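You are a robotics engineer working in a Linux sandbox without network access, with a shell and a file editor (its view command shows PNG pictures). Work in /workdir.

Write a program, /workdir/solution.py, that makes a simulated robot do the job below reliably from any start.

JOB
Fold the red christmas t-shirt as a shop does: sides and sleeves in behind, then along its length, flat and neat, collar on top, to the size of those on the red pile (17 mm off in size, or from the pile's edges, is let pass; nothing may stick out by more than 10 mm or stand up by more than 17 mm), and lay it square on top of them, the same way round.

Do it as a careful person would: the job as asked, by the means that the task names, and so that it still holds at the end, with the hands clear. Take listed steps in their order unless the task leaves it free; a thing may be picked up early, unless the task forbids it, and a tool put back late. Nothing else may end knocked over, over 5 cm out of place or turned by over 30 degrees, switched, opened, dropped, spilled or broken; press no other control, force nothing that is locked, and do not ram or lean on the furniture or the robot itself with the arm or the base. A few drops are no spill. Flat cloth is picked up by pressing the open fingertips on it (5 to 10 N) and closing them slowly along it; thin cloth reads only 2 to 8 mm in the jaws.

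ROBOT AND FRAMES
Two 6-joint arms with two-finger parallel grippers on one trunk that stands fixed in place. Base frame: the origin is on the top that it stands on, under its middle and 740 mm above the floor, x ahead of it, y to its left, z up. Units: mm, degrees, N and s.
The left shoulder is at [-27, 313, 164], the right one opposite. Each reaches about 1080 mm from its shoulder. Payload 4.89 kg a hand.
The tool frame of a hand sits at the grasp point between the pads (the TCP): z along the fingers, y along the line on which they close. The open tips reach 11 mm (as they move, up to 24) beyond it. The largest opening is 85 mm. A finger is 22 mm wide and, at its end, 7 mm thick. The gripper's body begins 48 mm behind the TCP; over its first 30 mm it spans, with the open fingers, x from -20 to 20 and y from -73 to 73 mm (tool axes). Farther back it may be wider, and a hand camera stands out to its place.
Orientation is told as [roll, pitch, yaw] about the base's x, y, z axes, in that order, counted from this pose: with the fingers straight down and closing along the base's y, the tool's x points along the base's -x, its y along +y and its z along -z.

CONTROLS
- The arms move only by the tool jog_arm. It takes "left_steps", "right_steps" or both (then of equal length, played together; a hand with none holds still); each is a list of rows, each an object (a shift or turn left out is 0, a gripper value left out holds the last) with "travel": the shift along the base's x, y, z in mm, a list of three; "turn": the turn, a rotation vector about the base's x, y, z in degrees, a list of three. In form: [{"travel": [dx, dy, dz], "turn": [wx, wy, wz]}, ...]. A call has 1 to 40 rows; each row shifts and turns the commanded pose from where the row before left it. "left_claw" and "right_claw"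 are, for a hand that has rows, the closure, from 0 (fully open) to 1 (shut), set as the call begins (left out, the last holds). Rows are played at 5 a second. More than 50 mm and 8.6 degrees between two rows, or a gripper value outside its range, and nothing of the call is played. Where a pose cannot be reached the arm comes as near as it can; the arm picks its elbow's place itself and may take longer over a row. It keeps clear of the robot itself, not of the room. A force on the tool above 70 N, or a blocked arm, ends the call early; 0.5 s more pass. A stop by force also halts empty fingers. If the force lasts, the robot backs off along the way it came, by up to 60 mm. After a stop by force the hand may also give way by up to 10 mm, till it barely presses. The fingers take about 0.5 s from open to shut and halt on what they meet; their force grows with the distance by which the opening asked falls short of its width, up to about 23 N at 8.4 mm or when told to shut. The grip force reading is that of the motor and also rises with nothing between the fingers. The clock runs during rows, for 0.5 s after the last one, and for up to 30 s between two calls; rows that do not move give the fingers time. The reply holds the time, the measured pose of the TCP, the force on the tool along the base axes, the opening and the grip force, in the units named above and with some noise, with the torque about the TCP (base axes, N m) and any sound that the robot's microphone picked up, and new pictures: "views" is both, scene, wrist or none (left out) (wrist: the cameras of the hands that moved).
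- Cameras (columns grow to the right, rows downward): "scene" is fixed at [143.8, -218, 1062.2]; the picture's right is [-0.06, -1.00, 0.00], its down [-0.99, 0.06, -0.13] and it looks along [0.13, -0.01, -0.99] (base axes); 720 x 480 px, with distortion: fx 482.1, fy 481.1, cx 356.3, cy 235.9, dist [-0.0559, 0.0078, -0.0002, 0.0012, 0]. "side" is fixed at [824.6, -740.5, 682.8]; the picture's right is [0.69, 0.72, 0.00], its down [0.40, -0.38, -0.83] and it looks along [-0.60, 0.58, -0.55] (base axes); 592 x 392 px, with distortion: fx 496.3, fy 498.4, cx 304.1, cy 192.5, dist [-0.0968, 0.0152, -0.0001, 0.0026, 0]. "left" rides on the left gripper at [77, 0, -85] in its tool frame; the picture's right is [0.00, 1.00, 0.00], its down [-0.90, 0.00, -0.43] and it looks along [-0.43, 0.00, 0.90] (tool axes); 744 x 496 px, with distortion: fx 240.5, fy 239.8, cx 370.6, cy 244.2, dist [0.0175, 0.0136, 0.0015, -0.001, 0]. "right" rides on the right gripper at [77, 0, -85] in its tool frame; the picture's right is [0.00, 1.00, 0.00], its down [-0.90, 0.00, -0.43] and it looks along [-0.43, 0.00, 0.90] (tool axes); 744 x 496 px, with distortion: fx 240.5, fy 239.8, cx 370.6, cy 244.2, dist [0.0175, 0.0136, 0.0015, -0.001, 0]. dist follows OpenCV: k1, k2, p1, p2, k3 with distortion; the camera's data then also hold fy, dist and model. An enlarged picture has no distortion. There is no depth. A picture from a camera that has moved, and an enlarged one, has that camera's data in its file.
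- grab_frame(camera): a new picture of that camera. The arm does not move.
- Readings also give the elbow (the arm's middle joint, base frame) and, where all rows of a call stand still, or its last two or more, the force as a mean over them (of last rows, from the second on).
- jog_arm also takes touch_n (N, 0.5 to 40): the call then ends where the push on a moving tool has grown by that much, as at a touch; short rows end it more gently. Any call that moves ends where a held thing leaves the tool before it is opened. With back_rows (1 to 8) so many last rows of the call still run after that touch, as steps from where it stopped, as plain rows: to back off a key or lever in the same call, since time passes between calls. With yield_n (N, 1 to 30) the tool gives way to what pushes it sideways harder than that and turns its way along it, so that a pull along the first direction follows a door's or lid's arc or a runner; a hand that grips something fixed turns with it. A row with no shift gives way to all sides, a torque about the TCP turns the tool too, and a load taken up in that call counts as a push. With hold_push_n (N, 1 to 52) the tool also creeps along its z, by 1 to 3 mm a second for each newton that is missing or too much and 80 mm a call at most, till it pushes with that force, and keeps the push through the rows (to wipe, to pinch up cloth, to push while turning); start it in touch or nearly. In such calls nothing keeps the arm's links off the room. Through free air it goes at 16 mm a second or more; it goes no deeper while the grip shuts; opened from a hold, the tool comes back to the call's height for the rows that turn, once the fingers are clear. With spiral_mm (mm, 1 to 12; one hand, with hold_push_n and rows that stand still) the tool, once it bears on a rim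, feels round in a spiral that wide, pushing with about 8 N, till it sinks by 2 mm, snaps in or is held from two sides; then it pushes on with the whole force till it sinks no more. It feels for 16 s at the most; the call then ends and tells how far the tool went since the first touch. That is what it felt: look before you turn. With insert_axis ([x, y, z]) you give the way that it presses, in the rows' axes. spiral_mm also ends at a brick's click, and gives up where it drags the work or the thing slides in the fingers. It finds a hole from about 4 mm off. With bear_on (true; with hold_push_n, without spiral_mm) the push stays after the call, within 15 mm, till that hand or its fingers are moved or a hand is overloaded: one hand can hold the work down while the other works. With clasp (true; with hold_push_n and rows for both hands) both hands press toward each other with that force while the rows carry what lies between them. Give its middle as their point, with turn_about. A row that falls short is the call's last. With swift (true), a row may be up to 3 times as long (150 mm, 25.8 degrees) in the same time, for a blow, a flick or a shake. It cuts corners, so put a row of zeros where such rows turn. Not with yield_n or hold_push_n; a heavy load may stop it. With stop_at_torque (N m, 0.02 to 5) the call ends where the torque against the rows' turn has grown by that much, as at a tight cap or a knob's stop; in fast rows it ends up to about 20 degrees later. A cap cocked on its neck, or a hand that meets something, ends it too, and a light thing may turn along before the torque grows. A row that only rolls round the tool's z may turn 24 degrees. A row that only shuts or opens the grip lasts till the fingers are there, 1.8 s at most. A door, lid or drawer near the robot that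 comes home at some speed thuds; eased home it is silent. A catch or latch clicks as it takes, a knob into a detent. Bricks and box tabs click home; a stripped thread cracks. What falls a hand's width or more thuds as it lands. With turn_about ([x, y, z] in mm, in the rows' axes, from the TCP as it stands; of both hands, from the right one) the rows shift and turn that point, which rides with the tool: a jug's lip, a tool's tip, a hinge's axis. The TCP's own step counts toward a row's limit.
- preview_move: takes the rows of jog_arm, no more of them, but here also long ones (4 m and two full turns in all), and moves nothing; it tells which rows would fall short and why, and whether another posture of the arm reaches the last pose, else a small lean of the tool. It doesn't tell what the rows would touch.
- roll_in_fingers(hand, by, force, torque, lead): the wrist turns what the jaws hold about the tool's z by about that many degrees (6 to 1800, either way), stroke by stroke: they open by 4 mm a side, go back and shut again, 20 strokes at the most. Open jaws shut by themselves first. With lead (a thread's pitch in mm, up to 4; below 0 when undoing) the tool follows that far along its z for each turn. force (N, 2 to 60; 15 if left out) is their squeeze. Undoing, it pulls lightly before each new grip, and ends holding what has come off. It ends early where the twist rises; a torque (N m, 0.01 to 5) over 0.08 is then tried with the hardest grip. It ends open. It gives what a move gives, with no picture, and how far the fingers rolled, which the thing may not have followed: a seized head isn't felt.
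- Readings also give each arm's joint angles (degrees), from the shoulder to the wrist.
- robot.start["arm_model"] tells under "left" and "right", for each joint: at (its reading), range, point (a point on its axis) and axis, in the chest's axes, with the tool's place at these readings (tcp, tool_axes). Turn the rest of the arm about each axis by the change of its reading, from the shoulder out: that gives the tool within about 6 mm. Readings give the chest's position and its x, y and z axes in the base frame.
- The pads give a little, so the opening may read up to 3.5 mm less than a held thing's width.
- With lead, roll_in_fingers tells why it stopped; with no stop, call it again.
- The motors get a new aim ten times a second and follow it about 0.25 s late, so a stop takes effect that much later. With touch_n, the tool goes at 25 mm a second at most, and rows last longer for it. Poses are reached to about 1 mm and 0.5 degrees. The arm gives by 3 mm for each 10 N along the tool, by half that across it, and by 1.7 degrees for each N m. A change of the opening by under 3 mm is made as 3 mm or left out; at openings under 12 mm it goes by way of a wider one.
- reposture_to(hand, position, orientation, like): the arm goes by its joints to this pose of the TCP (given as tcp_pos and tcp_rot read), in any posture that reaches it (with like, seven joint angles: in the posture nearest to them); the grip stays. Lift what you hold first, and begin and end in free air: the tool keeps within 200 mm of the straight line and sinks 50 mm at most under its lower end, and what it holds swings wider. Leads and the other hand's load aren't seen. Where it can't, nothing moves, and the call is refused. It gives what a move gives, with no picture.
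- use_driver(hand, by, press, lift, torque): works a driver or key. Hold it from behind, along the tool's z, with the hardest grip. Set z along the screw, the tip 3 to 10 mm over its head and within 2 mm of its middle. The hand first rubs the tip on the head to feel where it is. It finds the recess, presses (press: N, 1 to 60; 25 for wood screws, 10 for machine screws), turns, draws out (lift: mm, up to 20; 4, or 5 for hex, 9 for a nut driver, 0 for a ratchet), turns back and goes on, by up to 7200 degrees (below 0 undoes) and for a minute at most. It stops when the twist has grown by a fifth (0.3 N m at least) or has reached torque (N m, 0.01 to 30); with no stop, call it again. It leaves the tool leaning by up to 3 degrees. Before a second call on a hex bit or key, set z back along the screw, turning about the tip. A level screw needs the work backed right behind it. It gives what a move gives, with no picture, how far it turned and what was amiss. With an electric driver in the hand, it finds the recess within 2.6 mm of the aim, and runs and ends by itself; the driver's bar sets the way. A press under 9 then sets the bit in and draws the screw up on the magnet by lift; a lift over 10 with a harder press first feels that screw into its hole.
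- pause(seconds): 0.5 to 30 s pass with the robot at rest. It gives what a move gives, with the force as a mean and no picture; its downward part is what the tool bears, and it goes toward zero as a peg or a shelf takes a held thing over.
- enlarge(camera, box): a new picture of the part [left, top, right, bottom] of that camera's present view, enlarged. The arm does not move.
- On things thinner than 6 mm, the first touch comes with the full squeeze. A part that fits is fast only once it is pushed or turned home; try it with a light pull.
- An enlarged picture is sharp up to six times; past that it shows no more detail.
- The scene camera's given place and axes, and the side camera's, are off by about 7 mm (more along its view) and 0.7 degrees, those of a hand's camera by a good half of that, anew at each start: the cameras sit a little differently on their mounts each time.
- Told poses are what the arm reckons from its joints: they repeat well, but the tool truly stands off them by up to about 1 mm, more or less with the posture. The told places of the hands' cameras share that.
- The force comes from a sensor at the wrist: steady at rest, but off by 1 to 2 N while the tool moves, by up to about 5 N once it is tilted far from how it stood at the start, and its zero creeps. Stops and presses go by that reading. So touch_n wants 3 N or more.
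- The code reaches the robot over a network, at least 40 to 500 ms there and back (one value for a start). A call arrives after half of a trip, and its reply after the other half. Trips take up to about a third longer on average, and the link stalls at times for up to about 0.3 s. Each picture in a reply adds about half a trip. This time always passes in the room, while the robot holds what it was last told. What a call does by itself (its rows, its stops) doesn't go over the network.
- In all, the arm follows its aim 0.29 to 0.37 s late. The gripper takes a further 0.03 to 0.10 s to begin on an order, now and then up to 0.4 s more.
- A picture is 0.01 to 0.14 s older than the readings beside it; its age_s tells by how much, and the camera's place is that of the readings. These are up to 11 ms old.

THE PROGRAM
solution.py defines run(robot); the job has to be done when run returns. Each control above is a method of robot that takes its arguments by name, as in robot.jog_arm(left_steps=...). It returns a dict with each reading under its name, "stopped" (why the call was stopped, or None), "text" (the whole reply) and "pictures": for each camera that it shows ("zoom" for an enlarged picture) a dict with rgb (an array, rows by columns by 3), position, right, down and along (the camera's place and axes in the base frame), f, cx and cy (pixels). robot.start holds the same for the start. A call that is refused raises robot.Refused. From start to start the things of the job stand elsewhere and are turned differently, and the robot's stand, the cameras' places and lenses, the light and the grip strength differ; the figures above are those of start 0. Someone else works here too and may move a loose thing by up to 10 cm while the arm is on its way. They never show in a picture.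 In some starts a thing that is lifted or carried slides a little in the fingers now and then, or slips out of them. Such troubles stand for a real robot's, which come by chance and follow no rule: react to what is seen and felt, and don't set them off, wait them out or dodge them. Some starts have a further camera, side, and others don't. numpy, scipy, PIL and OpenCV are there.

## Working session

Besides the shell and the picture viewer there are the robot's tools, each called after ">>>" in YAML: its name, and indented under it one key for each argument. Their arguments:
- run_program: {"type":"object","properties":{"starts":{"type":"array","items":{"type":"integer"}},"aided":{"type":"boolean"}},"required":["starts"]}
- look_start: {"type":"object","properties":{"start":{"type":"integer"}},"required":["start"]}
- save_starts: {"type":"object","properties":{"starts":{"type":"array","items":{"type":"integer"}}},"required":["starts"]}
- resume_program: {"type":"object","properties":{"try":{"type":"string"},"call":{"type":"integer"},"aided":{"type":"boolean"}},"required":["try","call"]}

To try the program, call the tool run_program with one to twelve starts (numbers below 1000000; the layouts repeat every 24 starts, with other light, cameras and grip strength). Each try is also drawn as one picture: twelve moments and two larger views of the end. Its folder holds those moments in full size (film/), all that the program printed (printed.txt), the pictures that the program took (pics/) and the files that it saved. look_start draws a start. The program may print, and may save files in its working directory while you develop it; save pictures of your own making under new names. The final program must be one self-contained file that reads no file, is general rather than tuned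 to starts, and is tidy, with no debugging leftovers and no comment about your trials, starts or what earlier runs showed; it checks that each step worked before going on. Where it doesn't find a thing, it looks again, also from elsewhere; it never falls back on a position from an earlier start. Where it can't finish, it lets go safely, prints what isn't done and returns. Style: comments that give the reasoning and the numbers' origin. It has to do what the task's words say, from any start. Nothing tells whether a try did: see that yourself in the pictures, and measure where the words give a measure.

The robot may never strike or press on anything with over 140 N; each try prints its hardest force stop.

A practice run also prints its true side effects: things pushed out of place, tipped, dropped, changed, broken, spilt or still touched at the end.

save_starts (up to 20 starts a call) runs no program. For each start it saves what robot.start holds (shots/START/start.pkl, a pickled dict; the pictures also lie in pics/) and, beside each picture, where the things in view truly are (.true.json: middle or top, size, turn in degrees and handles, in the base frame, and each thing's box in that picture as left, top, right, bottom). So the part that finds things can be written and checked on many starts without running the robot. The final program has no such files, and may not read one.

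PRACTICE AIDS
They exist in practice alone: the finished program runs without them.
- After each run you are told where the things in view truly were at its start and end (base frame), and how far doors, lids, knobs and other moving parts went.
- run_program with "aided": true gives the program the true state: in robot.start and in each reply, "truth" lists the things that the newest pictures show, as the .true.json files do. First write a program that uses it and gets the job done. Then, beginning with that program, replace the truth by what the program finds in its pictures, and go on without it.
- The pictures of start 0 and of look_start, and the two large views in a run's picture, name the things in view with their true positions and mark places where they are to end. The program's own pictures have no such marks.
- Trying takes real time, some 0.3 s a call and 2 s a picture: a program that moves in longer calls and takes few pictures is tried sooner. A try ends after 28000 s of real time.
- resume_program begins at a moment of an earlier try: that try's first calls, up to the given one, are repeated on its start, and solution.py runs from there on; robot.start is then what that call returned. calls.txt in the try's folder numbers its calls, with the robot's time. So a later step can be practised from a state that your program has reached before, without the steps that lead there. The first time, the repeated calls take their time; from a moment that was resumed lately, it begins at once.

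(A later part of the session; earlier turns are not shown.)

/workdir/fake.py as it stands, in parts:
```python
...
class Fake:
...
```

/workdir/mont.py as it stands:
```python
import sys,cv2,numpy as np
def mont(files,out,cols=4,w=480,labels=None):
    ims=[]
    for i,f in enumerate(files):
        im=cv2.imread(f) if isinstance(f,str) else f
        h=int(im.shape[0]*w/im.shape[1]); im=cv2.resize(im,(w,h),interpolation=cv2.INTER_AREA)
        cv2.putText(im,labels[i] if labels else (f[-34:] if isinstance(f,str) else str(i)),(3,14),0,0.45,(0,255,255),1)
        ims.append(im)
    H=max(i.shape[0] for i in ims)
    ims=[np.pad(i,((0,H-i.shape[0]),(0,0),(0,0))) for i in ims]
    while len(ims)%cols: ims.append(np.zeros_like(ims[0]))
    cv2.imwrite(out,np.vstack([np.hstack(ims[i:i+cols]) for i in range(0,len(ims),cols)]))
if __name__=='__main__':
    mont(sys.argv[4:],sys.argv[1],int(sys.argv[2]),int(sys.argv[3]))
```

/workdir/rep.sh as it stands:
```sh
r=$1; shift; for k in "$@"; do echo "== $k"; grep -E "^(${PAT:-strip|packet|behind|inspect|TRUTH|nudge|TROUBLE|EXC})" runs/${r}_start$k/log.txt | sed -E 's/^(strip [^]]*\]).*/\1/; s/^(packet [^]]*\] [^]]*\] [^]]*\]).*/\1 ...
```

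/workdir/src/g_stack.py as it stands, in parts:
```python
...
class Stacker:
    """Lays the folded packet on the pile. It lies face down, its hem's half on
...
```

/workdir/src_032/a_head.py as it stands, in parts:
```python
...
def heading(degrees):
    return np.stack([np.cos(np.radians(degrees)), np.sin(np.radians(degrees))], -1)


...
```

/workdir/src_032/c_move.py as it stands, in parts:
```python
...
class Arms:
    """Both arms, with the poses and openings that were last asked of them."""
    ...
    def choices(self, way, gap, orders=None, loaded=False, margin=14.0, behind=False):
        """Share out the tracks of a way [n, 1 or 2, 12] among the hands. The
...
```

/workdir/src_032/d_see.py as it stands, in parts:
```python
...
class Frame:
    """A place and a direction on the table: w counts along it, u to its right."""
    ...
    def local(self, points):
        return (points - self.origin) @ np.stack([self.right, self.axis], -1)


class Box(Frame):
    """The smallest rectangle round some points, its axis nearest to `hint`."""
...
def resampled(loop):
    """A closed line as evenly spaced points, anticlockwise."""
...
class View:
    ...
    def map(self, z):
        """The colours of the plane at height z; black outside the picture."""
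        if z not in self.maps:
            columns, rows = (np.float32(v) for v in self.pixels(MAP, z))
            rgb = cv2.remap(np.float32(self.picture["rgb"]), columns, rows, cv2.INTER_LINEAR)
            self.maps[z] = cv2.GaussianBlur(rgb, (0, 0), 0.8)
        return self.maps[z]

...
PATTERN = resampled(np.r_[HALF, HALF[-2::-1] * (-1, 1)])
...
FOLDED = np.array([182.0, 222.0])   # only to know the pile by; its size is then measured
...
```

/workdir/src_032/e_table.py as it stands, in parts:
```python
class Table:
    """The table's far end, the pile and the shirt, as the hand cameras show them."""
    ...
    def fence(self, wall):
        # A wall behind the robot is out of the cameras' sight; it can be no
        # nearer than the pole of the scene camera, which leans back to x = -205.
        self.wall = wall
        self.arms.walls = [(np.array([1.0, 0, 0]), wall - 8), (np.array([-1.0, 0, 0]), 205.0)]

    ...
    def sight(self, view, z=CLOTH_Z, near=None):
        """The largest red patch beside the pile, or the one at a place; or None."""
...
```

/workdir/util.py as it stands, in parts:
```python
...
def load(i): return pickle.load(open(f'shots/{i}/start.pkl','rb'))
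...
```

```bash
cd /workdir && for d in runs/032_start* runs/031_start*; do echo $d $(grep -E "^real" $d/log.txt) $(grep -E "^   [a-z_/]+ [0-9]+\.[0-9] \|" $d/log.txt | tail -1 | cut -c1-40) $(wc -l < $d/calls.txt); done; PAT="carry|aside|RESULT" sh rep.sh 032 148 152 163 151 156 162 160; for k in 148 152 163 151 156 162 160; do grep -m1 "^inspect" runs/032_start$k/log.txt; done
```

```text
runs/032_start148 real 3088.7 40.0 __init__/look 585.8 | [332,194,300,0, 371
runs/032_start151 real 2668.2 34.0 __init__/look 509.5 | [333,151,300,0, 295
runs/032_start152 real 3014.8 37.7 __init__/look 556.5 | [342,568,260,-5 358
runs/032_start153 real 4941.8 62.5 lay_by_tail/release 1100.7 | [185,230 643
runs/032_start154 real 4876.9 71.0 measure_pile/look 1103.0 | [340,567,2 674
runs/032_start155 real 4075.2 63.7 __init__/look 849.8 | [342,568,260,7, 632
runs/032_start156 real 2371.1 32.4 __init__/look 439.8 | [393,289,300,0, 281
runs/032_start158 real 4334.7 57.6 __init__/look 1011.6 | [340,567,260,0 670
runs/032_start159 real 4635.4 68.6 __init__/look 1101.9 | [340,567,260,0 656
runs/032_start160 real 3979.7 316.1 carry/release 474.6 | [357,-227,123,8 2751
runs/032_start162 real 2634.2 36.1 __init__/look 490.3 | [347,569,260,16 331
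runs/032_start163 real 1818.5 29.9 __init__/look 361.5 | [413,217,300,0, 260
runs/031_start120 real 2922.7 35.0 __init__/look 464.1 | [264,212,300,0, 324
runs/031_start124 real 3649.5 42.9 hang/follow 573.6 | [400,28,380,90,0, 382
runs/031_start125 real 3043.8 32.3 __init__/look 464.5 | [342,567,260,26 316
runs/031_start128 real 3410.7 36.3 lay_by_hem/follow 571.1 | [196,-31,8, 389
runs/031_start130 real 3021.4 37.9 drag/press 570.5 | [48,-253,45,-149,1 329
runs/031_start134 real 3503.5 27.7 lay_by_hem/stretch 572.2 | [257,397,4 350
runs/031_start136 real 3410.0 47.0 hang/follow 570.9 | [400,239,380,-90, 394
runs/031_start137 real 2884.6 29.8 __init__/look 460.5 | [341,567,260,4, 245
runs/031_start139 real 3464.3 30.6 spread/release 570.9 | [185,62,73,-90 338
runs/031_start140 real 3416.8 39.7 pick_up/press 572.9 | [470,213,3,-10, 336
runs/031_start142 real 2693.7 28.2 __init__/look 420.7 | [342,568,260,-1 260
runs/031_start143 real 3442.6 29.3 lay/carry 571.0 | [131,-145,234,72,-1 298
== 148
carry 19 14 0 4 [[6, -8], [6, -7]] [[0, -9], [0, 0]] [[0, -11], [0, 0]] [[0, -14], [0, 0]] [[0, -18], [0, 0]] [-118, 62, -118, 62]
aside -0.12 14.5
RESULT -4.6
== 152
carry 19 14 0 22 [[-9, -8], [10, -8]] [[-2, 3], [-7, -29]] [[-3, 4], [-10, -32]] [[-8, 3], [-24, -38]] [[-9, 4], [-27, -36]] [85, 85, 85, 85]
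aside -4.3 -10.0
RESULT -2.3
== 163
carry 19 14 0 1 [[1, -8], [-1, -8]] [[0, -5], [0, 1]] [[0, -6], [0, 1]] [[-1, -8], [0, 0]] [[-1, -10], [0, 0]] [-92, 88, -92, 88]
aside -0.19 20.0
RESULT -1.85
== 151
carry 19 14 0 2 [[2, -8], [2, -8]] [[-1, -7], [0, 0]] [[-1, -8], [0, 0]] [[-2, -11], [0, 0]] [[-3, -14], [0, 0]] [-115, 65, -115, 65]
aside -0.4 16.4
RESULT -4.6
== 156
carry 19 14 0 3 [[1, -8], [0, -8]] [[-1, -6], [-1, -5]] [[-2, -8], [-1, -7]] [[-5, -10], [-2, -9]] [[-8, -13], [-4, -11]] [-105, 75, -105, 75]
aside -0.98 16.2
RESULT -5.7
== 162
carry 19 14 0 34 [[-4, -7], [16, -4]] [[1, 11], [-9, -19]] [[0, 9], [-12, -21]] [[-3, 7], [-27, -23]] [[-6, 6], [-30, -24]] [-74, 106, -74, 106]
aside -4.1 -10.0
RESULT -5.1
== 160
carry 30 14 18 149 [[-18, -10], [14, -5]] [[-74, 82], [-59, -65]] [[-80, -21], [-46, 98]] [[-62, -15], [-28, 65]] [[-41, -11], [-14, 33]] [77, 34, 68,
aside -39.2 0.0
inspect [12.6, 20.4, 2.3, -6.5] [[2.8, -88]] 19.0 -8.4 [-1, 36.4, 5.6]
inspect [6.7, 19.4, 8.6, -1.4] [[-2.4, -75.8]] 6.8 -8.3 [1, -6.2, 1.6]
inspect [5.9, 16.2, -1.3, -7.2] [[-3.1, -79.8]] 10.8 5.5 [-1, -98.5, -1.1]
inspect [7.4, 11.8, 5.3, -5.5] [[-8.3, -75.8]] 6.8 6.8 [-1, -84.6, 0.4]
inspect [7.2, 18.1, -0.6, -6.8] [[-7.5, -89.6]] 20.6 8.9 [-1, -105, 0.2]
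inspect [0.1, 22.8, 7.2, 0] [[4.7, -79.5]] 10.5 -22.8 [1, 14.2, 0.2]
```

```bash
cd /workdir && grep -n -A32 "^carry" runs/032_start160/log.txt | cut -c1-230 | head -70; grep -n "^pile\|^end\|^packet" runs/032_start160/log.txt | cut -c1-150; cat fake.py | head -120
```

```text
293:carry 30 14 18 149 [[-18, -10], [14, -5]] [[-74, 82], [-59, -65]] [[-80, -21], [-46, 98]] [[-62, -15], [-28, 65]] [[-41, -11], [-14, 33]] [77, 34, 68, 79]
294-   pick_up/press 432.0 | [466,203,5,-10,19,7] F[0,0,1] 66.3/1 | [349,235,1,-10,-13,7] F[0,0,3] 66.3/1
295-    T [[442, 205, 17], [377, 214, 15], [357, 191, 6], [457, 181, 11]] [395, 245, 2] 0.28 40.0
296-   pick_up/press 433.3 | [466,203,3,-10,19,7] F[0,-1,1] 66.3/0 | [349,235,-1,-10,-13,7] F[0,0,4] 66.6/2
297-    T [[443, 205, 17], [377, 214, 15], [357, 191, 6], [457, 181, 10]] [395, 245, 2] 0.28 40.0
298-   pick_up/press 434.5 | [466,203,2,-10,19,7] F[0,-1,4] 66.3/0 | [349,235,-2,-10,-13,7] F[0,-1,7] 66.6/2
299-    T [[443, 205, 16], [377, 214, 14], [357, 191, 6], [457, 181, 9]] [395, 245, 2] 0.28 40.0
300-   torque [np.float64(0.18), np.float64(-0.13)]
301-   carry/pick_up 435.8 | [466,203,2,-10,19,7] F[0,-1,4] 66.3/1 | [349,235,-2,-10,-12,10] F[0,0,8] 67.3/2
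302-    T [[443, 205, 17], [377, 214, 15], [357, 191, 7], [458, 181, 9]] [395, 245, 2] 0.28 40.0
303-   torque [np.float64(0.16), np.float64(0.28)]
304-   pick_up/sweep 437.7 | [465,198,3,-10,19,7] F[0,2,4] 53.0/1 | [348,229,-1,-10,-12,10] F[-1,4,9] 56.1/3
305-    T [[444, 205, 16], [377, 215, 14], [357, 191, 7], [458, 181, 8]] [395, 244, 2] 0.27 41.0
306-   pick_up/sweep 439.6 | [464,192,4,-10,19,7] F[1,2,3] 43.5/1 | [347,224,0,-10,-12,10] F[0,2,9] 44.9/2
307-    T [[443, 204, 14], [377, 215, 14], [358, 192, 6], [456, 179, 7]] [395, 236, 10] 0.26 41.0
308-   pick_up/sweep 441.6 | [463,187,5,-10,19,7] F[1,0,3] 33.7/0 | [346,218,1,-10,-12,10] F[0,0,11] 32.0/1
309-    T [[442, 199, 12], [375, 215, 16], [358, 191, 6], [456, 177, 6]] [394, 228, 11] 0.25 41.0
310-   pick_up/sweep 443.4 | [463,181,6,-10,19,7] F[1,2,5] 22.1/1 | [345,213,2,-10,-12,10] F[-1,2,11] 22.4/2
311-    T [[441, 193, 14], [374, 214, 19], [359, 191, 6], [455, 176, 5]] [394, 221, 13] 0.24 42.0
312-   pick_up/sweep 445.3 | [461,175,7,-10,19,7] F[0,2,9] 7.1/31 | [344,207,2,-10,-12,10] F[0,2,14] 8.5/18
313-    T [[443, 181, 21], [372, 206, 24], [360, 193, 6], [454, 174, 5]] [393, 207, 17] 0.23 41.0
314-   carry/pick_up 447.5 | [456,141,75,-10,16,0] F[0,0,0] 6.5/29 | [338,173,75,-10,-14,3] F[0,0,-1] 7.5/16
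315-    T [[435, 144, 86], [365, 166, 91], [357, 165, 60], [448, 142, 68]] [386, 170, 84] 0.2 100.0
316-behind [7.1, 8.5] [6.5, 7.5] 66
317-   lay/carry 451.9 | [308,-52,242,36,19,28] F[0,-1,1] 6.5/28 | [210,-122,242,34,-44,21] F[0,0,0] 7.5/16
318-    T [[293, -61, 258], [229, -103, 258], [235, -121, 228], [302, -58, 236]] [241, -86, 248] 0.09 269.0
319-aside -39.2 0.0
320-    preview 28 left hand would fall short: row 15, 16, 17, 18 (row 15: the arm can't take that pose from this posture; short by 2.0 mm and 9.0 degrees; another posture of the arm reaches the last pose)
321-    preview 28 left hand would fall short: row 14, 15, 16, 17, 18, 19 (row 14: the arm can't take that pose from this posture; short by 1.0 mm and 5.0 degrees; another posture of the arm reaches the last pose)
322-   lay/carry 458.2 | [157,-156,235,79,69,58] F[1,-5,4] 6.5/29 | [138,-279,239,10,-69,13] F[0,5,0] 8.2/17
323-    T [[170, -170, 253], [145, -266, 264], [164, -273, 237], [149, -167, 235]] [147, -234, 250] 0.09 267.0
324-   lay/carry 467.5 | [303,-218,73,81,-1,41] F[1,-1,3] 6.5/28 | [288,-342,70,81,34,7] F[-1,1,0] 6.5/12
325-    T [[250, -200, 143], [251, -283, 121], [217, -292, 103], [255, -203, 115]] [244, -266, 128] 0.17 149.0
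5:end 654.0 0.01
33:pile [268.4, -276.3] -98.8 [181.4, 222.2] 35.0 [210.7, -267.3] [0, -58.4]
266:pile [268.8, -275.9] -98.8 [181.5, 221.9] 35.0 [211.2, -267] [0, -58.3]
270:packet [187.1, 231.2] [-90.5, 90.3] 1.0 [-91, 91.5] [94, 91, 91, 90, 91, 91] [89, 92, 90, 90, 89, 90]
"""kinematic stand-in for the robot, to catch coding errors before a run"""
import numpy as np, pickle, copy
from scipy.spatial.transform import Rotation as Rot
class Fake:
    class Refused(Exception): pass
    def __init__(s,k):
        s.start=pickle.load(open(f'/workdir/shots/{k}/start.pkl','rb')); s.st={a:copy.deepcopy(b) for a,b in s.start.items() if a!='pictures'}; s.st['text']=''; s.st['stopped']=None
    def jog_arm(s,**k):
        for h in ('left','right'):
            rows=k.get(h+'_steps')
            if rows is None: continue
            assert 1<=len(rows)<=40
            p=np.array(s.st[h+'_tcp_pos'],float); R=Rot.from_euler('xyz',s.st[h+'_tcp_rot'],degrees=True)
            for r in (rows[:max(1,len(rows)//3)] if 'touch_n' in k else rows):
                t=np.array(r.get('travel',[0,0,0])); w=np.array(r.get('turn',[0,0,0])); assert np.linalg.norm(t)<=50 and np.linalg.norm(w)<=8.6,(t,w)
                p=p+t; R=Rot.from_rotvec(w,degrees=True)*R
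            s.st[h+'_tcp_pos']=p.tolist(); s.st[h+'_tcp_rot']=R.as_euler('xyz',degrees=True).tolist(); s.st[h+'_wrist_force']=[0,0,7 if p[2]<45 else 0]
            if h+'_claw' in k: assert 0<=k[h+'_claw']<=1; s.st[h+'_finger_gap']=max(3,round(85*(1-k[h+'_claw']),1))
        s.st['time_s']=round(s.st['time_s']+len(rows)*.2+.7,1)
        return dict(s.st)
    def grab_frame(s,camera): return dict(s.st,pictures=s.start['pictures'])
    def preview_move(s,**k):
        assert all(1<=len(v)<=40 for v in k.values()); return dict(text='every row is in reach')
    def enlarge(s,**k): raise Exception('no')
```

```bash
cd /workdir && sed -n 324,350p runs/032_start160/log.txt | cut -c1-330; ls runs/032_start160 | head -50; for d in runs/*_start*; do k=${d##*start}; if [ $((k%24)) = 16 ]; then echo $d; grep -E "^(carry|RESULT|aside)" $d/log.txt 2>/dev/null | cut -c1-170; fi; done; head -c 600 runs/032_start160/calls.txt
```

```text
   lay/carry 467.5 | [303,-218,73,81,-1,41] F[1,-1,3] 6.5/28 | [288,-342,70,81,34,7] F[-1,1,0] 6.5/12
    T [[250, -200, 143], [251, -283, 121], [217, -292, 103], [255, -203, 115]] [244, -266, 128] 0.17 149.0
   lay/carry 469.8 | [303,-218,73,81,-1,41] F[0,0,3] 6.5/28 | [288,-342,70,81,34,7] F[-1,1,0] 6.5/12
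    T [[300, -235, 90], [300, -311, 73], [264, -315, 55], [305, -227, 63]] [291, -294, 78] 0.21 95.0
   carry/release 471.7 | [303,-218,73,81,-1,41] F[1,0,2] 30.3/0 | [288,-342,70,81,34,7] F[-1,0,0] 30.3/0
    T [[305, -234, 95], [304, -310, 65], [262, -314, 56], [309, -228, 61]] [285, -290, 81] 0.22 97.0
   carry/release 474.6 | [357,-227,123,81,-1,41] F[1,0,1] 30.3/0 | [342,-350,120,81,34,7] F[-1,0,0] 30.3/0
    T [[346, -248, 62], [308, -311, 56], [262, -314, 56], [314, -230, 56]] [329, -297, 58] 0.24 93.0
    preview 22 left hand would fall short: row 12, 13, 14, 15, 16, 17, 18, 19, 20, 21, 22 (row 12: joint 4 at its end (1 is at the shoulder); short by 28.0 mm and 1.0 degrees; another posture of the arm reaches the last pose)
    preview 22 left hand would fall short: row 12, 13, 14, 15, 16, 17, 18, 19, 20, 21, 22 (row 12: joint 4 at its end (1 is at the shoulder); short by 38.0 mm and 2.0 degrees; another posture of the arm reaches the last pose)
    preview 22 left hand would fall short: row 11, 12, 13, 14, 15, 16, 17, 18, 19, 20, 21, 22 (row 11: joint 4 at its end (1 is at the shoulder); short by 11.0 mm and 1.0 degrees; another posture of the arm reaches the last pose)
    preview 23 left hand would fall short: row 8, 9, 10, 11, 12, 13, 14, 15, 16, 18, 19, 20, 21, 23 (row 8: joint 4 at its end (1 is at the shoulder); short by 21.0 mm and 1.0 degrees; another posture of the arm reaches the last pose)
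    preview 23 left hand would fall short: row 8, 9, 10, 11, 12, 13, 14, 15, 16, 18, 20, 22 (row 8: joint 4 at its end (1 is at the shoulder); short by 29.0 mm and 2.0 degrees; another posture of the arm reaches the last pose)
    preview 23 left hand would fall short: row 8, 9, 10, 11, 12, 13, 14, 15, 16, 18, 20, 22 (row 8: joint 4 at its end (1 is at the shoulder); short by 38.0 mm and 2.0 degrees; another posture of the arm reaches the last pose)
    preview 31 left hand would fall short: row 11, 12, 13, 14, 15, 16, 17, 18, 19, 20 (row 11: joint 4 at its end (1 is at the shoulder); short by 20.0 mm and 0.0 degrees; another posture of the arm reaches the last pose)
    preview 31 left hand would fall short: row 11, 12, 13, 14, 15, 16, 17, 18, 19, 20 (row 11: joint 4 at its end (1 is at the shoulder); short by 26.0 mm and 1.0 degrees; another posture of the arm reaches the last pose)
    preview 31 left hand would fall short: row 11, 12, 13, 14, 15, 16, 17, 18, 19, 20 (row 11: joint 4 at its end (1 is at the shoulder); short by 33.0 mm and 1.0 degrees; another posture of the arm reaches the last pose)
TROUBLE there is no free way ['square_up:1969', '__init__:1895', 'look:994', 'way_to:420']
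layouts [330, -110] [0.17, 0.98]
    preview 15 left hand would fall short: row 5, 6, 7, 8, 9, 10, 11, 12, 13, 14, 15 (row 5: joint 4 at its end (1 is at the shoulder); short by 9.0 mm and 2.0 degrees; another posture of the arm reaches the last pose)
    preview 15 left hand would fall short: row 5, 6, 7, 8, 9, 10, 11, 12, 13, 14, 15 (row 5: joint 4 at its end (1 is at the shoulder); short by 9.0 mm and 2.0 degrees; another posture of the arm reaches the last pose)
    preview 15 left hand would fall short: row 5, 6, 7, 8, 9, 10, 11, 12, 13, 14, 15 (row 5: joint 4 at its end (1 is at the shoulder); short by 9.0 mm and 2.0 degrees; another posture of the arm reaches the last pose)
    preview 16 left hand would fall short: row 4, 5, 6, 7, 8, 9, 10, 11, 12, 13, 14, 15, 16 (row 4: joint 4 at its end (1 is at the shoulder); short by 11.0 mm and 2.0 degrees; another posture of the arm reaches the last pose)
    preview 16 left hand would fall short: row 4, 5, 6, 7, 8, 9, 10, 11, 12, 13, 14, 15, 16 (row 4: joint 4 at its end (1 is at the shoulder); short by 11.0 mm and 2.0 degrees; another posture of the arm reaches the last pose)
    preview 16 left hand would fall short: row 4, 5, 6, 7, 8, 9, 10, 11, 12, 13, 14, 15, 16 (row 4: joint 4 at its end (1 is at the shoulder); short by 11.0 mm and 2.0 degrees; another posture of the arm reaches the last pose)
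    preview 37 left hand would fall short: row 10, 11, 12, 13, 14, 15, 16, 17, 18, 19, 20, 21, 22, 23, 24, 27, 28, 29, 30, 31, 32, 33, 34, 35, 36, 37 (row 10: joint 4 at its end (1 is at the shoulder); short by 31.0 mm and 1.0 degrees; another posture of the arm reaches the last pose)
    preview 38 left hand would fall short: row 11, 12, 13, 14, 15, 16, 17, 18, 19, 20, 21, 22, 23, 24, 25, 28, 29, 30, 31, 32, 33, 34, 35, 36, 37, 38 (row 11: joint 4 at its end (1 is at the shoulder); short by 38.0 mm and 1.0 degrees; another posture of the arm reaches the last pose)
calls.txt
film
film.png
log.txt
pics
printed.txt
s01_pile.png
s02_shirt.png
s03_tail.png
s04_shirt.png
s05_tail.png
s06_shirt.png
s07_shirt.png
s08_shirt.png
s09_shirt.png
s10_half.png
s11_half.png
s12_strip.png
s13_zstrip.png
s14_arc.png
s15_pile.png
s16_packet.png
s17_zpacket.png
s18_zheld.png
solution.py
table.pkl
runs/005_start16
runs/006_start16
runs/007_start16
runs/008_start16
runs/009_start112
runs/009_start136
runs/009_start16
runs/009_start40
runs/009_start64
runs/009_start88
runs/010_start112
carry t 86.7 | l [369,-205,324] [0,0,-76] F[0,2,0] gap 1.6 g23 | r [400,-271,246] [-7,0,173] F[1,-2,-1] gap 24.8 g0 top 310.0
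runs/010_start136
carry t 84.5 | l [379,-293,323] [0,0,-99] F[0,0,0] gap 2.4 g27 | r [401,-451,324] [0,0,90] F[0,0,1] gap 25.2 g0 top 312.0
runs/010_start16
carry t 81.3 | l [366,-178,320] [0,0,-60] F[-5,11,2] gap 3.6 g27 | r [412,-240,278] [-6,-1,180] F[4,-9,-2] gap 24.7 g0 top 312.0
runs/010_start160
carry t 95.9 | l [365,-195,323] [0,0,-71] F[0,1,-1] gap 6.5 g9 | r [396,-256,245] [-9,0,174] F[0,0,0] gap 24.8 g0 top 327.0
runs/010_start184
carry t 89.5 | l [379,-294,324] [0,0,-99] F[0,0,0] gap 0.0 g29 | r [401,-450,324] [0,0,90] F[0,0,0] gap 25.5 g0 top 46.0
runs/010_start208
runs/010_start232
runs/010_start40
runs/010_start64
carry t 85.2 | l [358,-195,324] [0,0,-71] F[0,1,1] gap 3.6 g20 | r [385,-258,238] [-8,0,174] F[0,0,-1] gap 24.8 g0 top 317.0
runs/010_start88
carry t 94.7 | l [380,-294,324] [0,0,-99] F[0,0,-1] gap 3.2 g6 | r [400,-450,324] [0,0,90] F[0,0,0] gap 24.8 g0 top 316.0
runs/012_start16
runs/012_start40
runs/012_start64
runs/012_start88
runs/013_start16
runs/014_start16
runs/024_start16
carry 17 14 100.8 [[489, 205, 0, -9, 7, -1], [332, 237, 0, -9, -7, 1]] [[158, -172, 196, 75, 47, 35], [140, -337, 196, 48, -13, 61]] [[345, -202, 45, 81, 30, 21], [327, -
carry 17 14 36.0 [[490, 187, 0, -8, 8, -1], [331, 229, 0, -8, -6, 0]] [[153, -170, 179, 81, -2, 13], [146, -339, 179, 84, 40, 42]] [[323, -197, 45, 81, -1, 6], [316, -366
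runs/027_start40
carry 19 14 70.4 [[459, 207, 0, -178, 8, -4], [320, 223, 0, -9, -10, 1]] [[165, -188, 205, -104, 29, 24], [143, -330, 198, 61, -24, 58]] [[350, -216, 66, -99, 26, 22], [3
carry 19 14 56.3 [[460, 205, 0, -10, 9, -1], [319, 212, 0, -10, -9, 1]] [[168, -188, 192, 80, 31, 14], [146, -330, 174, 60, -30, 54]] [[341, -215, 66, 81, 24, 11], [300, 
runs/029_start88
runs/030_start112
carry 19 26 312 [[-17, -5], [13, -3]] [[-19, 66], [-57, -31]] [[-28, 64], [-44, 20]] [[-19, 44], [-31, 19]] [[-14, 29], [-19, 15]]
aside -40.5 0.0
RESULT 6.1
runs/031_start136
carry 30 14 18 150 [[-17, -10], [13, -6]] [[-75, 83], [-59, -62]] [[-80, -14], [-47, 98]] [[-58, -12], [-28, 66]] [[-42, -5], [-14, 41]] [77, 34, 65, 75]
aside -63.0
RESULT 2.2
runs/032_start160
carry 30 14 18 149 [[-18, -10], [14, -5]] [[-74, 82], [-59, -65]] [[-80, -21], [-46, 98]] [[-62, -15], [-28, 65]] [[-41, -11], [-14, 33]] [77, 34, 68, 79]
aside -39.2 0.0
1 0.3 s preview_move
2 0.7 s preview_move
3 1.2 s preview_move
4 9.0 s jog_arm
5 9.4 s grab_frame
6 10.2 s preview_move
7 14.7 s jog_arm
8 15.1 s grab_frame
9 16.3 s preview_move
10 21.1 s jog_arm
11 21.5 s grab_frame
12 22.1 s preview_move
13 26.4 s jog_arm
14 26.8 s grab_frame
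15 27.5 s preview_move
16 30.2 s jog_arm
17 30.5 s grab_frame
18 31.3 s preview_move
19 35.8 s jog_arm
20 36.1 s grab_frame
21 37.0 s preview_move
22 41.5 s jog_arm
23 41.8 s grab_frame
24 42.5 s preview_move
25 45.5 s jog_arm
26 45.9 s grab_frame
27 46.6 s preview_move
28 51.0 s jog_arm
29 51.4 s grab_frame
30 52.4 s 
```

```bash
cd /workdir && cat dry.sh; sed -n 1,60p t28.py; grep -l "carry\|Stacker" t*.py; python3 - <<'E'
import pickle
s=pickle.load(open('shots/16/start.pkl','rb'))
for h in ('left','right'):
    for j in s['arm_model'][h]['joints'] if 'joints' in s['arm_model'][h] else s['arm_model'][h]: print(h,j)
print([k for k in s])
E
```

```text
for k in "$@"; do echo $k; done | OMP_NUM_THREADS=1 xargs -P2 -I{} python3 t2.py {} 2>&1 | grep -E "^(    . carry|[0-9]+ t|EXC|Trou|  File|[A-Za-z]+Error)" | cut -c1-400
from ds import *
o=open('src/d_see.py').read(); i=o.index('    def hem(self'); j=o.index('    def sharpness')
import textwrap; exec(textwrap.dedent(o[i:j]).replace('def hem','def hem2').replace('doubt, i, j))','doubt, i, j, bow, slant, width, doubt))').replace('return line[list(min(found)[1:])] if','return min(found) if'))
for run in sys.argv[1:]:
  for r in records(run,['shirt']):
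    s=r['sight']
    if s is None or r['truth'] is None: continue
    s.seen=s.seen&(s.outline[:,0]>r['flat']); T=r['truth'][:2,:2]; f=hem2(s,r['flat'])
    sp=[l for l in r['after'] if l.startswith('spread')]
    if f and sp and sp[0].split()[2]=='False':
        e=max(length(T-p).min() for p in s.outline[list(f[1:3])])
        print('ok   ' if e<50 else 'FALSE',sp[0].split()[-1][1:-1] and 'hold' or 'free','lay' if r['flat']>0 else '---',np.round(f[3:]).astype(int),int(e),run,r['k'],r['n'],sp[0].split()[1])
t2.py
t21.py
t22.py
t24.py
t27.py
t31.py
t32.py
t33.py
left at
left range
left point
left axis
left slides
left tcp
left tool_axes
right at
right range
right point
right axis
right slides
right tcp
right tool_axes
['stopped', 'text', 'time_s', 'left_tcp_pos', 'left_tcp_rot', 'left_wrist_force', 'left_wrist_torque', 'left_finger_gap', 'left_grip_force', 'left_joint angles', 'left_elbow', 'right_tcp_pos', 'right_tcp_rot', 'right_wrist_force', 'right_wrist_torque', 'right_finger_gap', 'right_grip_force', 'right_joint angles', 'right_elbow', 'chest position', 'chest axes', 'pictures', 'arm_model']
```

```bash
cd /workdir && cat t31.py; echo ------; cat t2.py; echo -----; cat ds.py | head -40; sed -n 270,293p runs/032_start160/log.txt | cut -c1-260; python3 - <<'E'
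import pickle
s=pickle.load(open('shots/16/start.pkl','rb'))
for h in ('left','right'):
    print(h, s['arm_model'][h]['at'], s['arm_model'][h]['range'], s[h+'_joint angles'])
for k in range(0,24,3):
    s=pickle.load(open(f'shots/{k}/start.pkl','rb')); print(k,s['left_joint angles'],s['right_joint angles'],s['left_tcp_pos'],s['right_tcp_pos'])
E
```

```text
import sys,glob,re,ast,numpy as np
for run in sys.argv[1:]:
  for d in sorted(glob.glob(f'runs/{run}_start*')):
    k=int(d.split('start')[-1]); L=open(d+'/log.txt').read().split('\n')
    carry=None; pk=None; aside=None; beh=None; strip=None; holds=None; first=None
    for i,l in enumerate(L):
        m=re.match(r'(carry|packet|aside|inspect|behind|strip|TRUTH|   holds|RESULT) (.*)',l)
        if not m: continue
        key,rest=m.groups(); key=key.strip()
        if key=='carry': carry=rest
        if key=='packet': pk=rest
        if key=='holds': holds=rest
        if key=='strip': strip=rest
        if key=='aside': aside=rest
        if key=='behind': beh=rest
        if key=='inspect' and carry:
            ls=re.findall(r'\[\[.*?\]\]',carry); ls=[np.array(ast.literal_eval(x)) for x in ls]
            print(run,k,'L%d'%(k%24),'pk',pk[:14],'lean',*[x.ravel() for x in ls[1:3]],ls[-1].ravel(),'gap',beh.split()[-1],'as',aside,'|',rest)
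            carry=None
------
"""dry run: kinematic robot, painted scene, scripted cloth"""
import sys,os,json,numpy as np
from fake import Fake
k=int(sys.argv[1]); os.makedirs(f'/tmp/f_start{k}',exist_ok=True); src=open('solution.py').read(); os.chdir(f'/tmp/f_start{k}'); open('log.txt','w'); os.system('rm -f s*.png')
exec(src); BOTH_HALVES=1; exec(open('/workdir/dbg.py').read())
for a in sys.argv[2:]: P[a.split('=')[0]]=float(a.split('=')[1])
PILES={3:(154,201,117),10:(119,-204,-63),12:(277,292,75),15:(131,-200,-81),17:(106,-210,-87),22:(126,-223,-105),0:(128,219,116),1:(194,184,114),2:(264,175,86),4:(217,195,62),5:(209,-223,-64),6:(308,364,91),7:(218,152,65),8:(145,-207,-95),9:(134,-227,-90),11:(197,-207,-83),13:(176,-175,-72),14:(251,-272,-74),16:(267,-276,-99),18:(81,-209,-75),19:(297,217,88),20:(264,-224,-70),21:(282,212,102),23:(264,-119,-109)}
try: PILES.update({int(a):b for a,b in json.load(open('/workdir/piles.json')).items()})
except Exception: pass
FA=LAY in (0,1,2,3,4,6,7,12,19,21); END={3:454,12:453,22:658,4:408,13:553,9:606,10:606,15:602,17:605,18:606}.get(LAY,450 if FA else 657)
px,py,pa=PILES[LAY]; PF=Frame((px,py),heading(pa+90.))
R=Fake(LAY); R.start['pictures'].pop('side',None); t=json.load(open(f'/workdir/shots/{LAY}/pics/000_scene.true.json'))['things']; t=[q for q in t if 'christmas' in q['name']]
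c=np.array(t[0]['centre'][:2]) if t else np.array([230,-130*np.sign(py)]); CL=[c+heading(np.arange(0,360,30.)+LAY*40)*np.array([130,80,90,95,85,80,120,80,90,95,85,80])[:,None]]
def grab(camera):
    if camera=='scene': return dict(R.st,pictures={'scene':R.start['pictures']['scene']})
    p=dict(R.start['pictures'][camera]); T=Rotation.from_euler('xyz',R.st[camera+'_tcp_rot'],degrees=True).as_matrix()*[-1,1,-1]
    p.update(position=np.array(R.st[camera+'_tcp_pos'])+T@[77,0,-85],right=T@[0,1,0],down=T@unit([-.9,0,-.43]),along=T@unit([-.43,0,.9]))
    im=np.full((496,744,3),200,np.uint8); v=View(p)
    def poly(q,z,col):
        q=resampled(np.array(q,float)); cv2.fillPoly(im,[np.int32(np.stack(v.pixels(q,z),-1)*8)],col,cv2.LINE_AA,3)
    poly([(END,-500),(END+400,-500),(END+400,500),(END,500)],0,(150,160,190) if FA else (240,240,240))
    for q in CL: poly(q,3,(160,40,50))
    poly(PF(*(FOLDED/2*[[-1,-1],[1,-1],[1,1],[-1,1]]).T),42,(160,40,50)); ring=heading(np.arange(0,360,10.))
    poly(PF(0,-55)+67*ring,42,(220,215,200)); poly(PF(0,-55)+25*ring,42,(40,130,70)); p['rgb']=im
    return dict(R.st,pictures={camera:p})
R.grab_frame=grab
def hook(cls,name,before=None,after=None):
    f=getattr(cls,name)
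    def g(s,*a,**k):
        if before: before(s,*a)
        r=f(s,*a,**k)
        if after: after(s,r,*a)
        return r
    setattr(cls,name,g)
def tail(s,choice,*a):
    if not s.holding and len(choice.hands)==1:
        sg=-np.sign(py); b=(sg*PF(*(FOLDED/2*[[-1,-1],[1,-1],[1,1],[-1,1]]).T)[:,1]).max(); x=min(380,END-(100 if FA else 188))
        CL[:]=[np.array([(x,sg*(b+165)),(x+40,sg*(b+230)),(x+40,sg*(b+380)),(x-40,sg*(b+380)),(x-40,sg*(b+230))])]
hook(Arms,'pinch',tail)
def laid(s,r,*a):
    f=Frame((min(END-35,s.table.wall-110,460),r[1]),(-1,0)); CL[:]=[f(*np.array([(160,0),(162,240),(215,290),(-215,290),(-162,240),(-160,0)],float).T)]
hook(Spreader,'lay_towards_robot',after=laid)
S={}
def flat(s,r,*a):
    CL[:]=[s.layout(*PATTERN.T)]; S['lo'],S['hi']=-999,999
hook(Spreader,'lay_by_hem',after=flat)
def paint(f): CL[:]=[f(np.clip(PATTERN[:,0],S['lo'],S['hi']),PATTERN[:,1])]
def folded(s,r,side,line,*a): S['hi' if side>0 else 'lo']=side*np.mean(line); paint(s.frame)
hook(Folder,'fold_side',after=folded); hook(Folder,'look_again',before=lambda s,f:paint(s.frame))
def packet(s,r,*a): CL[:]=[r(np.clip(PATTERN[:,0],-93,93),np.maximum(PATTERN[:,1]-208,0))]
def remeasure(s): packet(s,s.frame)
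hook(Stacker,'measure',before=remeasure)
hook(Folder,'fold_length',after=lambda s,r,*a:packet(s,r[0])); hook(Stacker,'carry',after=lambda *a:CL.clear())

_os=Spreader.other_sleeve; _hem=Sight.hem; N=[0]
def os_(s,sight):
    if not s.arms.holding: return None
    N[0]=1; k=s.arms.holding[0]; return sight.farthest(unit([1,.3*(2*k-1)]),sight.middle,400)
def hem_(s,*f): return _hem(s,*f) if N[0]==2 else None
Spreader.other_sleeve=os_; Sight.hem=hem_
def sl(*a): N[0]=2
hook(Spreader,'lay_by_sleeves',after=sl)
TR=[(15,-105),(15,-58),(-15,-52),(0,-52)]
def insp(s,r,t):
    s.tree=np.array(TR.pop(0) if TR else (0,-52),float)
hook(Inspection,'__init__',after=insp); Inspection.flaw=lambda s:-1
run(R); L=[l.strip() for l in open('log.txt') if not l.startswith(' ')]
print(k,'t',R.st['time_s'],L[-1].split()[-1],'cost',[round(float(l.split()[1])) for l in L if l.startswith('choice')],*[l[:110] if l.startswith('TROUBLE') else ' '.join(l.split()[:5 if l[1]=='l' else 3 if l[1]=='i' else 4]) for l in L if l.startswith(('TROUBLE',))]); print('   ',*[l for l in L if l.startswith(('carry','aside'))],sep=' | ')
if any(l.startswith('EXC') for l in L): print(open('log.txt').read()[-900:])
-----
"""replay the pictures of earlier runs: records(run, names) yields dicts with .sight"""
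import sys,os,re,glob,json,pickle,numpy as np
os.makedirs('/tmp/f_start0',exist_ok=True); _src=open('/workdir/solution.py').read(); os.chdir('/tmp/f_start0'); exec(_src); os.chdir('/workdir')
from util import loadpic
from mont import mont
def log(*a): pass
def snap_sight(s): pass
class _A: walls=[]
def table_of(d):
    t=Table.__new__(Table); t.arms=_A(); q=pickle.load(open(d+'/table.pkl','rb')); t.__dict__.update(q); t.pile=Box(*q['pile']); return t
ZS=dict(shirt=3.,half=3.,strip=6.,packet=14.,tail=3.)
def records(run,names,starts=None):
    for d in sorted(glob.glob(f'/workdir/runs/{run}_start*'),key=lambda s:int(s.split('start')[-1])):
        k=int(d.split('start')[-1])
        if starts and k not in starts or not os.path.exists(d+'/table.pkl'): continue
        t=table_of(d); calls=[l.split() for l in open(d+'/calls.txt')]; calls=[(int(c[0]),float(c[1]),c[3]) for c in calls if c and c[0].isdigit()]
        last=None; truth=None; flat=-np.inf; hist=[]; L=open(d+'/log.txt').read().split('\n')
        for n,l in enumerate(L):
            m=re.match(r'   (\S+) ([\d.]+) \| (\[.*?\]) F.*?\] ([\d.]+)/\S+ \| (\[.*?\]) F.*?\] ([\d.]+)/',l)
            if m: last=dict(what=m[1],t=float(m[2]),poses=np.array([eval(m[3]),eval(m[5])],float),gaps=(float(m[4]),float(m[6]))); hist.append(last)
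            if l.startswith('    T '): truth=np.array(eval(l[6:l.index(']]')+2]),float)
            if l.startswith('laid'): flat=float(l.split()[1])+10
            if l.startswith('spread'): flat=-np.inf
            m=re.match(r'snap (\d+) (\w+)',l)
            if m and m[2] in names:
                c=[c for c in calls if c[1]>last['t']-.01 and c[2]=='grab_frame'][0][0]
                f=sorted(q for q in glob.glob(f'{d}/pics/*.png') if '/000_' not in q and 'zoom' not in q)[[q[0] for q in calls if q[2]=='grab_frame'].index(c):][:1]
                if not f: continue
                h=int('right' in f[0]); balls=np.concatenate([arm_shape(a,last['poses'][a],last['gaps'][a])[0] for a in (0,1)]+[STAND_BALLS])
                v=View(loadpic(f[0][:-4]),t.mounts[h],balls,.8*np.r_[BALL_RADIUS,BALL_RADIUS,STAND_RADIUS])
                yield dict(k=k,n=int(m[1]),name=m[2],table=t,view=v,sight=t.sight(v,ZS[m[2]]) if m[2] in ZS else None,truth=truth,flat=flat,hist=list(hist),after=L[n+1:n+60],dir=d)
def draw(view,z,c,half,lines=(),dots=(),n=400,gain=1):
    s=2*half/n; g=np.stack(np.meshgrid(c[0]+half-s*np.arange(n),c[1]+half-s*np.arange(n),indexing='ij'),-1)
    im=cv2.remap(view.picture['rgb'],*(np.float32(v) for v in view.pixels(g,z)),cv2.INTER_CUBIC)[:,:,::-1].copy(); im=np.uint8(np.clip(im*float(gain),0,255))
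    px=lambda p:np.round((np.array(c)+half-p)/s)[...,::-1].astype(np.int32)
    for l in lines: cv2.polylines(im,[px(np.array(l))],len(l)>2,(255,255,0))
    for p,col,r in dots: cv2.circle(im,tuple(map(int,px(p))),r,col,-1)
    return im
packet [187.1, 231.2] [-90.5, 90.3] 1.0 [-91, 91.5] [94, 91, 91, 90, 91, 91] [89, 92, 90, 90, 89, 90]
snap 16 packet top 43.0
   holds [0.7, 3.7] [228.9, 214.7] [185.4, 192.1] 66.0
    preview 35 left hand would fall short: row 30 (row 30: the arm would meet the other arm; short by 13.0 mm and 6.0 degrees; another posture of the arm reaches the last pose)
right hand would fall short: row 30 (row 30: the arm would meet the other arm; short by 16.0 mm and 19.0 degrees; another posture of the arm reaches the last pose)
    preview 29 left hand would fall short: row 23, 28, 29 (row 23: the arm would meet the other arm; short by 1.0 mm and 4.0 degrees; another posture of the arm reaches the last pose)
right hand would fall short: row 23, 29 (row 23: the arm would meet the other arm; short by 3.0 mm and 4.0 degrees; another posture of the arm reaches the last pose)
    preview 29 left hand would fall short: row 23, 24, 25, 26, 27, 28, 29 (row 23: joint 4 at its end (1 is at the shoulder); short by 3.0 mm and 13.0 degrees; another posture of the arm reaches the last pose)
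    preview 31 left hand would fall short: row 24, 25 (row 24: the arm would meet the other arm; short by 9.0 mm and 4.0 degrees; no clear posture reaches the last pose from here; it does with the tool turned by [-17, 24, 6] degrees about the base axes)
right hand would fall short: row 24 (row 24: the arm would meet the other arm; short by 4.0 mm and 8.0 de
    preview 34 left hand would fall short: row 22, 23, 24, 25 (row 22: the arm would meet the robot's body; short by 10.0 mm and 7.0 degrees; no clear posture reaches the last pose from here; it does with the tool turned by [-17, 24, 6] degrees about the base 
right hand would fall short: row 25, 30, 31, 32 (row 25: the arm would meet the other arm; sh
    preview 34 left hand would fall short: row 22, 23, 24, 25 (row 22: the arm would meet the other arm; short by 9.0 mm and 6.0 degrees; no clear posture reaches the last pose from here; it does with the tool turned by [-17, 24, 6] degrees about the base axes
right hand would fall short: row 25, 30, 31, 32 (row 25: the arm would meet the other arm; short 
   holds [0.6, 3.3] [231.2, 219.7] [186.4, 186.6] 66.0
    preview 35 right hand would fall short: row 30 (row 30: the arm would meet the other arm; short by 7.0 mm and 9.0 degrees; another posture of the arm reaches the last pose)
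    preview 29 left hand would fall short: row 24, 28, 29 (row 24: joint 4 at its end (1 is at the shoulder); short by 6.0 mm and 14.0 degrees; another posture of the arm reaches the last pose)
right hand would fall short: row 29 (row 29: the arm would meet the other arm; short by 60.0 mm and 25.0 degrees; another posture of the arm reaches the last pose)
    preview 29 left hand would fall short: row 24, 25, 26, 28, 29 (row 24: joint 4 at its end (1 is at the shoulder); short by 6.0 mm and 14.0 degrees; another posture of the arm reaches the last pose)
right hand would fall short: row 29 (row 29: the arm would meet the other arm; short by 59.0 mm and 24.0 degrees; another posture of the arm reaches the last pose)
    preview 35 right hand would fall short: row 31, 32, 33, 34 (row 31: the arm would meet the other arm; short by 9.0 mm and 10.0 degrees; another posture of the arm reaches the last pose)
    preview 27 left hand would fall short: row 23 (row 23: the arm would meet the other arm; short by 5.0 mm and 6.0 degrees; another posture of the arm reaches the last pose)
right hand would fall short: row 23 (row 23: the arm would meet the other arm; short by 12.0 mm and 19.0 degrees; another posture of the arm reaches the last pose)
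carry 30 14 18 149 [[-18, -10], [14, -5]] [[-74, 82], [-59, -65]] [[-80, -21], [-46, 98]] [[-62, -15], [-28, 65]] [[-41, -11], [-14, 33]] [77, 34, 68, 79]
left [-0.16, -9.55, 0.0, 101.94, 92.41, 89.96, -0.19] [[-170.0, 170.0], [-95.0, 112.0], [0.0, 0.0], [2.0, 164.0], [-66.0, 273.0], [-170.0, 170.0], [-175.0, 175.0]] [-0.2, -9.5, 0.0, 101.9, 92.4, 90.0, -0.2]
right [11.79, 2.27, 0.0, 90.62, 92.83, 90.01, 11.83] [[-170.0, 170.0], [-95.0, 112.0], [0.0, 0.0], [2.0, 164.0], [-66.0, 273.0], [-170.0, 170.0], [-175.0, 175.0]] [11.8, 2.3, 0.0, 90.6, 92.8, 90.0, 11.8]
0 [39.1, 19.7, 0.0, 65.8, 85.5, 90.0, 39.1] [-40.3, -2.8, 0.0, 97.0, 94.2, 89.9, -40.3] [467.2, -84.2, 352.6] [505.7, -622.3, 317.8]
3 [30.4, 23.1, 0.0, 64.8, 88.1, 90.0, 30.4] [-29.5, -23.7, 0.0, 112.6, 88.8, 90.0, -29.6] [561.1, -28.8, 327.0] [405.2, -461.6, 319.0]
6 [12.8, 3.2, 0.0, 87.6, 90.9, 90.0, 12.8] [3.6, 5.3, 0.0, 94.8, 100.1, 90.0, 3.6] [533.0, 174.6, 340.6] [576.1, -253.7, 276.4]
9 [-31.3, -8.9, 0.0, 106.8, 97.8, 90.0, -31.3] [0.5, -4.1, 0.0, 105.0, 100.9, 90.0, 0.5] [490.2, 525.0, 288.2] [513.4, -281.9, 272.1]
12 [37.7, 18.1, 0.0, 78.2, 96.4, 90.0, 37.7] [-45.9, -4.7, 0.0, 93.8, 89.2, 90.0, -46.0] [469.9, -66.3, 282.5] [474.6, -655.6, 351.4]
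15 [-50.3, -7.0, 0.0, 105.6, 98.7, 90.0, -50.3] [34.4, 13.9, 0.0, 79.4, 93.3, 90.0, 34.3] [441.5, 670.0, 285.2] [474.0, 25.7, 312.0]
18 [-29.5, -20.1, 0.0, 112.6, 92.5, 90.0, -29.6] [0.6, -4.1, 0.0, 105.0, 100.9, 90.0, 0.5] [426.5, 473.8, 303.6] [513.1, -281.7, 271.9]
21 [43.0, 10.2, 0.0, 83.9, 94.1, 90.0, 43.0] [-28.5, -21.5, 0.0, 113.9, 92.4, 90.0, -28.4] [383.0, -64.4, 311.7] [419.1, -462.2, 301.4]
```

```bash
cd /workdir && cat > t35.py <<'E'
"""carry costs for the tight piles, by forward offset"""
from ds import *
import time
from fake import Fake
PILES={16:(268.8,-275.9,-98.8,654),14:(251,-272,-74,657),20:(264,-224,-70,657),23:(264,-119,-109,657),10:(119,-204,-63,606),11:(197,-207,-83,657),5:(209,-223,-64,657)}
class S: pass
def setup(L,ang=10.,x=385):
    R=Fake(L); A=Arms(R); t=Table.__new__(Table); t.arms=A; px,py,pa,end=PILES[L]; PF=Frame((px,py),heading(pa+90.))
    t.pile=Box(PF(*(FOLDED/2*[[-1,-1],[1,-1],[1,1],[-1,1]]).T),PF.axis); t.top=36.; t.end=end; t.fence(end-8); t.side=1
    f=Frame((x,20),heading(90-ang)); st=Stacker(t,f,PATTERN*1.0); st.model=np.c_[np.clip(PATTERN[:,0],-93,93),PATTERN[:,1]-208]
    st.sight=S(); st.sight.outline=f(*resampled(np.c_[np.clip(PATTERN[:,0],-93,93),np.maximum(PATTERN[:,1]-208,0)]).T); st.sides=np.array([-91.,91]); st.size=np.array([186,231.])
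    A.poses=np.array([[400,200,250,0,15,0],[340,-567,260,0,0,0.]])
    return A,t,st
if __name__=='__main__':
  for L in map(int,sys.argv[1:]):
    A,t,st=setup(L)
    for fwd in (0,12,24,36):
      for inset in (19,30):
        way,gap=st.way(inset,0); way=np.array(way)
        way[5:,:,:2]+=np.outer((1,1,.5,0,0),fwd*t.pile.axis)[:,None]
        cs=sorted([c for b in (False,True) for c in A.choices(way,gap,None,True,14,b)],key=lambda c:c.cost)[:2]
        print(L,fwd,inset,*[(int(c.cost),[t.pile.local(t.pile.origin+c.way[k,:,4:6]).round().astype(int).ravel().tolist() for k in (6,7)],c.way[6,:,3].round().tolist()) for c in cs])
E
OMP_NUM_THREADS=1 python3 t35.py 16 > /tmp/o16 & OMP_NUM_THREADS=1 python3 t35.py 14 20 > /tmp/o14; wait; cat /tmp/o16 /tmp/o14; nproc
```

```text
16 0 19 (156, [[-25, -2, -43, 28], [-15, -1, -28, 31]], [85.0, 80.0]) (161, [[-30, 0, -46, 24], [-14, 0, -29, 30]], [-92.0, 81.0])
16 0 30 (139, [[-20, 1, -35, 33], [-14, -3, -21, 33]], [86.0, 78.0]) (147, [[-13, 2, -31, -45], [-17, -4, -32, 26]], [82.0, 69.0])
16 12 19 (139, [[-19, 3, -38, 30], [-11, 2, -25, 31]], [80.0, 82.0]) (140, [[-20, 5, -38, 30], [-14, 3, -26, 30]], [78.0, 82.0])
16 12 30 (136, [[-17, 4, -32, 33], [-13, 1, -18, 33]], [80.0, 81.0]) (147, [[-17, 24, -12, -41], [-6, 25, -14, -46]], [81.0, 81.0])
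16 24 19 (135, [[-16, 5, -34, 31], [-11, 2, -22, 31]], [78.0, 82.0]) (141, [[-17, 21, -9, -44], [-7, 22, -11, -47]], [81.0, 81.0])
16 24 30 (140, [[-17, 21, -13, -43], [-9, 18, -14, -47]], [81.0, 81.0]) (140, [[-17, 21, -13, -43], [-9, 18, -14, -47]], [81.0, 81.0])
16 36 19 (39, [[-4, 1, -17, 40], [-5, 0, -12, 35]], [-99.0, 81.0]) (138, [[-14, 5, -31, 31], [-9, 3, -18, 31]], [77.0, 82.0])
16 36 30 (39, [[-7, 2, -14, 37], [-7, 1, -12, 32]], [-99.0, 81.0]) (139, [[-15, 19, -14, -45], [-8, 16, -14, -48]], [81.0, 81.0])
14 0 19 (114, [[-25, 62, -37, 73], [-17, 50, -20, 63]], [100.0, 112.0]) (122, [[-23, 69, -33, 72], [-14, 57, -19, 60]], [-74.0, 112.0])
14 0 30 (118, [[-32, 56, -39, 69], [-21, 44, -22, 62]], [101.0, 108.0]) (120, [[-29, 67, -31, 68], [-18, 55, -17, 57]], [-68.0, 108.0])
14 12 19 (81, [[-22, 48, -33, 61], [-16, 40, -21, 55]], [98.0, 108.0]) (86, [[-13, 69, -23, 59], [-7, 59, -15, 49]], [-75.0, 107.0])
14 12 30 (90, [[-26, 55, -27, 55], [-16, 45, -17, 48]], [-72.0, 106.0]) (92, [[-30, 39, -36, 56], [-22, 32, -24, 52]], [101.0, 106.0])
14 24 19 (62, [[-13, 71, -15, 46], [-10, 60, -9, 41]], [106.0, 106.0]) (62, [[-21, 35, -31, 50], [-16, 29, -22, 47]], [98.0, 106.0])
14 24 30 (72, [[-26, 33, -31, 52], [-19, 25, -22, 47]], [101.0, 107.0]) (82, [[-28, 28, -32, 42], [-19, 23, -23, 42]], [-74.0, 106.0])
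14 36 19 (49, [[-17, 30, -26, 47], [-14, 26, -19, 44]], [100.0, 106.0]) (59, [[-17, 33, -24, 39], [-13, 28, -19, 34]], [-76.0, 106.0])
14 36 30 (56, [[-22, 27, -26, 47], [-17, 22, -20, 44]], [99.0, 107.0]) (73, [[-23, 20, -30, 45], [-17, 17, -22, 43]], [-74.0, 106.0])
20 0 19 (32, [[-10, 26, -16, 41], [-7, 21, -8, 35]], [102.0, 110.0]) (45, [[-10, 21, -19, 41], [-7, 16, -13, 34]], [-73.0, 110.0])
20 0 30 (40, [[-14, 23, -17, 42], [-11, 18, -7, 36]], [100.0, 112.0]) (54, [[-15, 6, -25, 39], [-9, 4, -13, 35]], [-73.0, 110.0])
20 12 19 (25, [[-7, 24, -11, 39], [-5, 19, -6, 34]], [104.0, 110.0]) (40, [[-8, 13, -17, 39], [-6, 11, -11, 33]], [-72.0, 110.0])
20 12 30 (32, [[-11, 19, -13, 41], [-9, 15, -6, 36]], [101.0, 111.0]) (46, [[-12, 4, -20, 38], [-9, 2, -11, 33]], [-73.0, 110.0])
20 24 19 (20, [[-4, 21, -6, 37], [-4, 18, -4, 32]], [104.0, 110.0]) (22, [[-5, 32, -1, 36], [-5, 29, 0, 31]], [110.0, 110.0])
20 24 30 (26, [[-8, 16, -8, 38], [-7, 13, -4, 34]], [102.0, 111.0]) (37, [[-5, 23, -7, 37], [-4, 20, -4, 31]], [-71.0, 110.0])
20 36 19 (17, [[-3, 18, -1, 34], [-3, 15, -1, 29]], [105.0, 110.0]) (19, [[-5, 26, 3, 33], [-5, 24, 1, 29]], [109.0, 110.0])
20 36 30 (22, [[-7, 15, -3, 35], [-6, 12, -1, 32]], [103.0, 111.0]) (23, [[-11, 25, 2, 34], [-10, 22, 3, 30]], [107.0, 110.0])
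2
```

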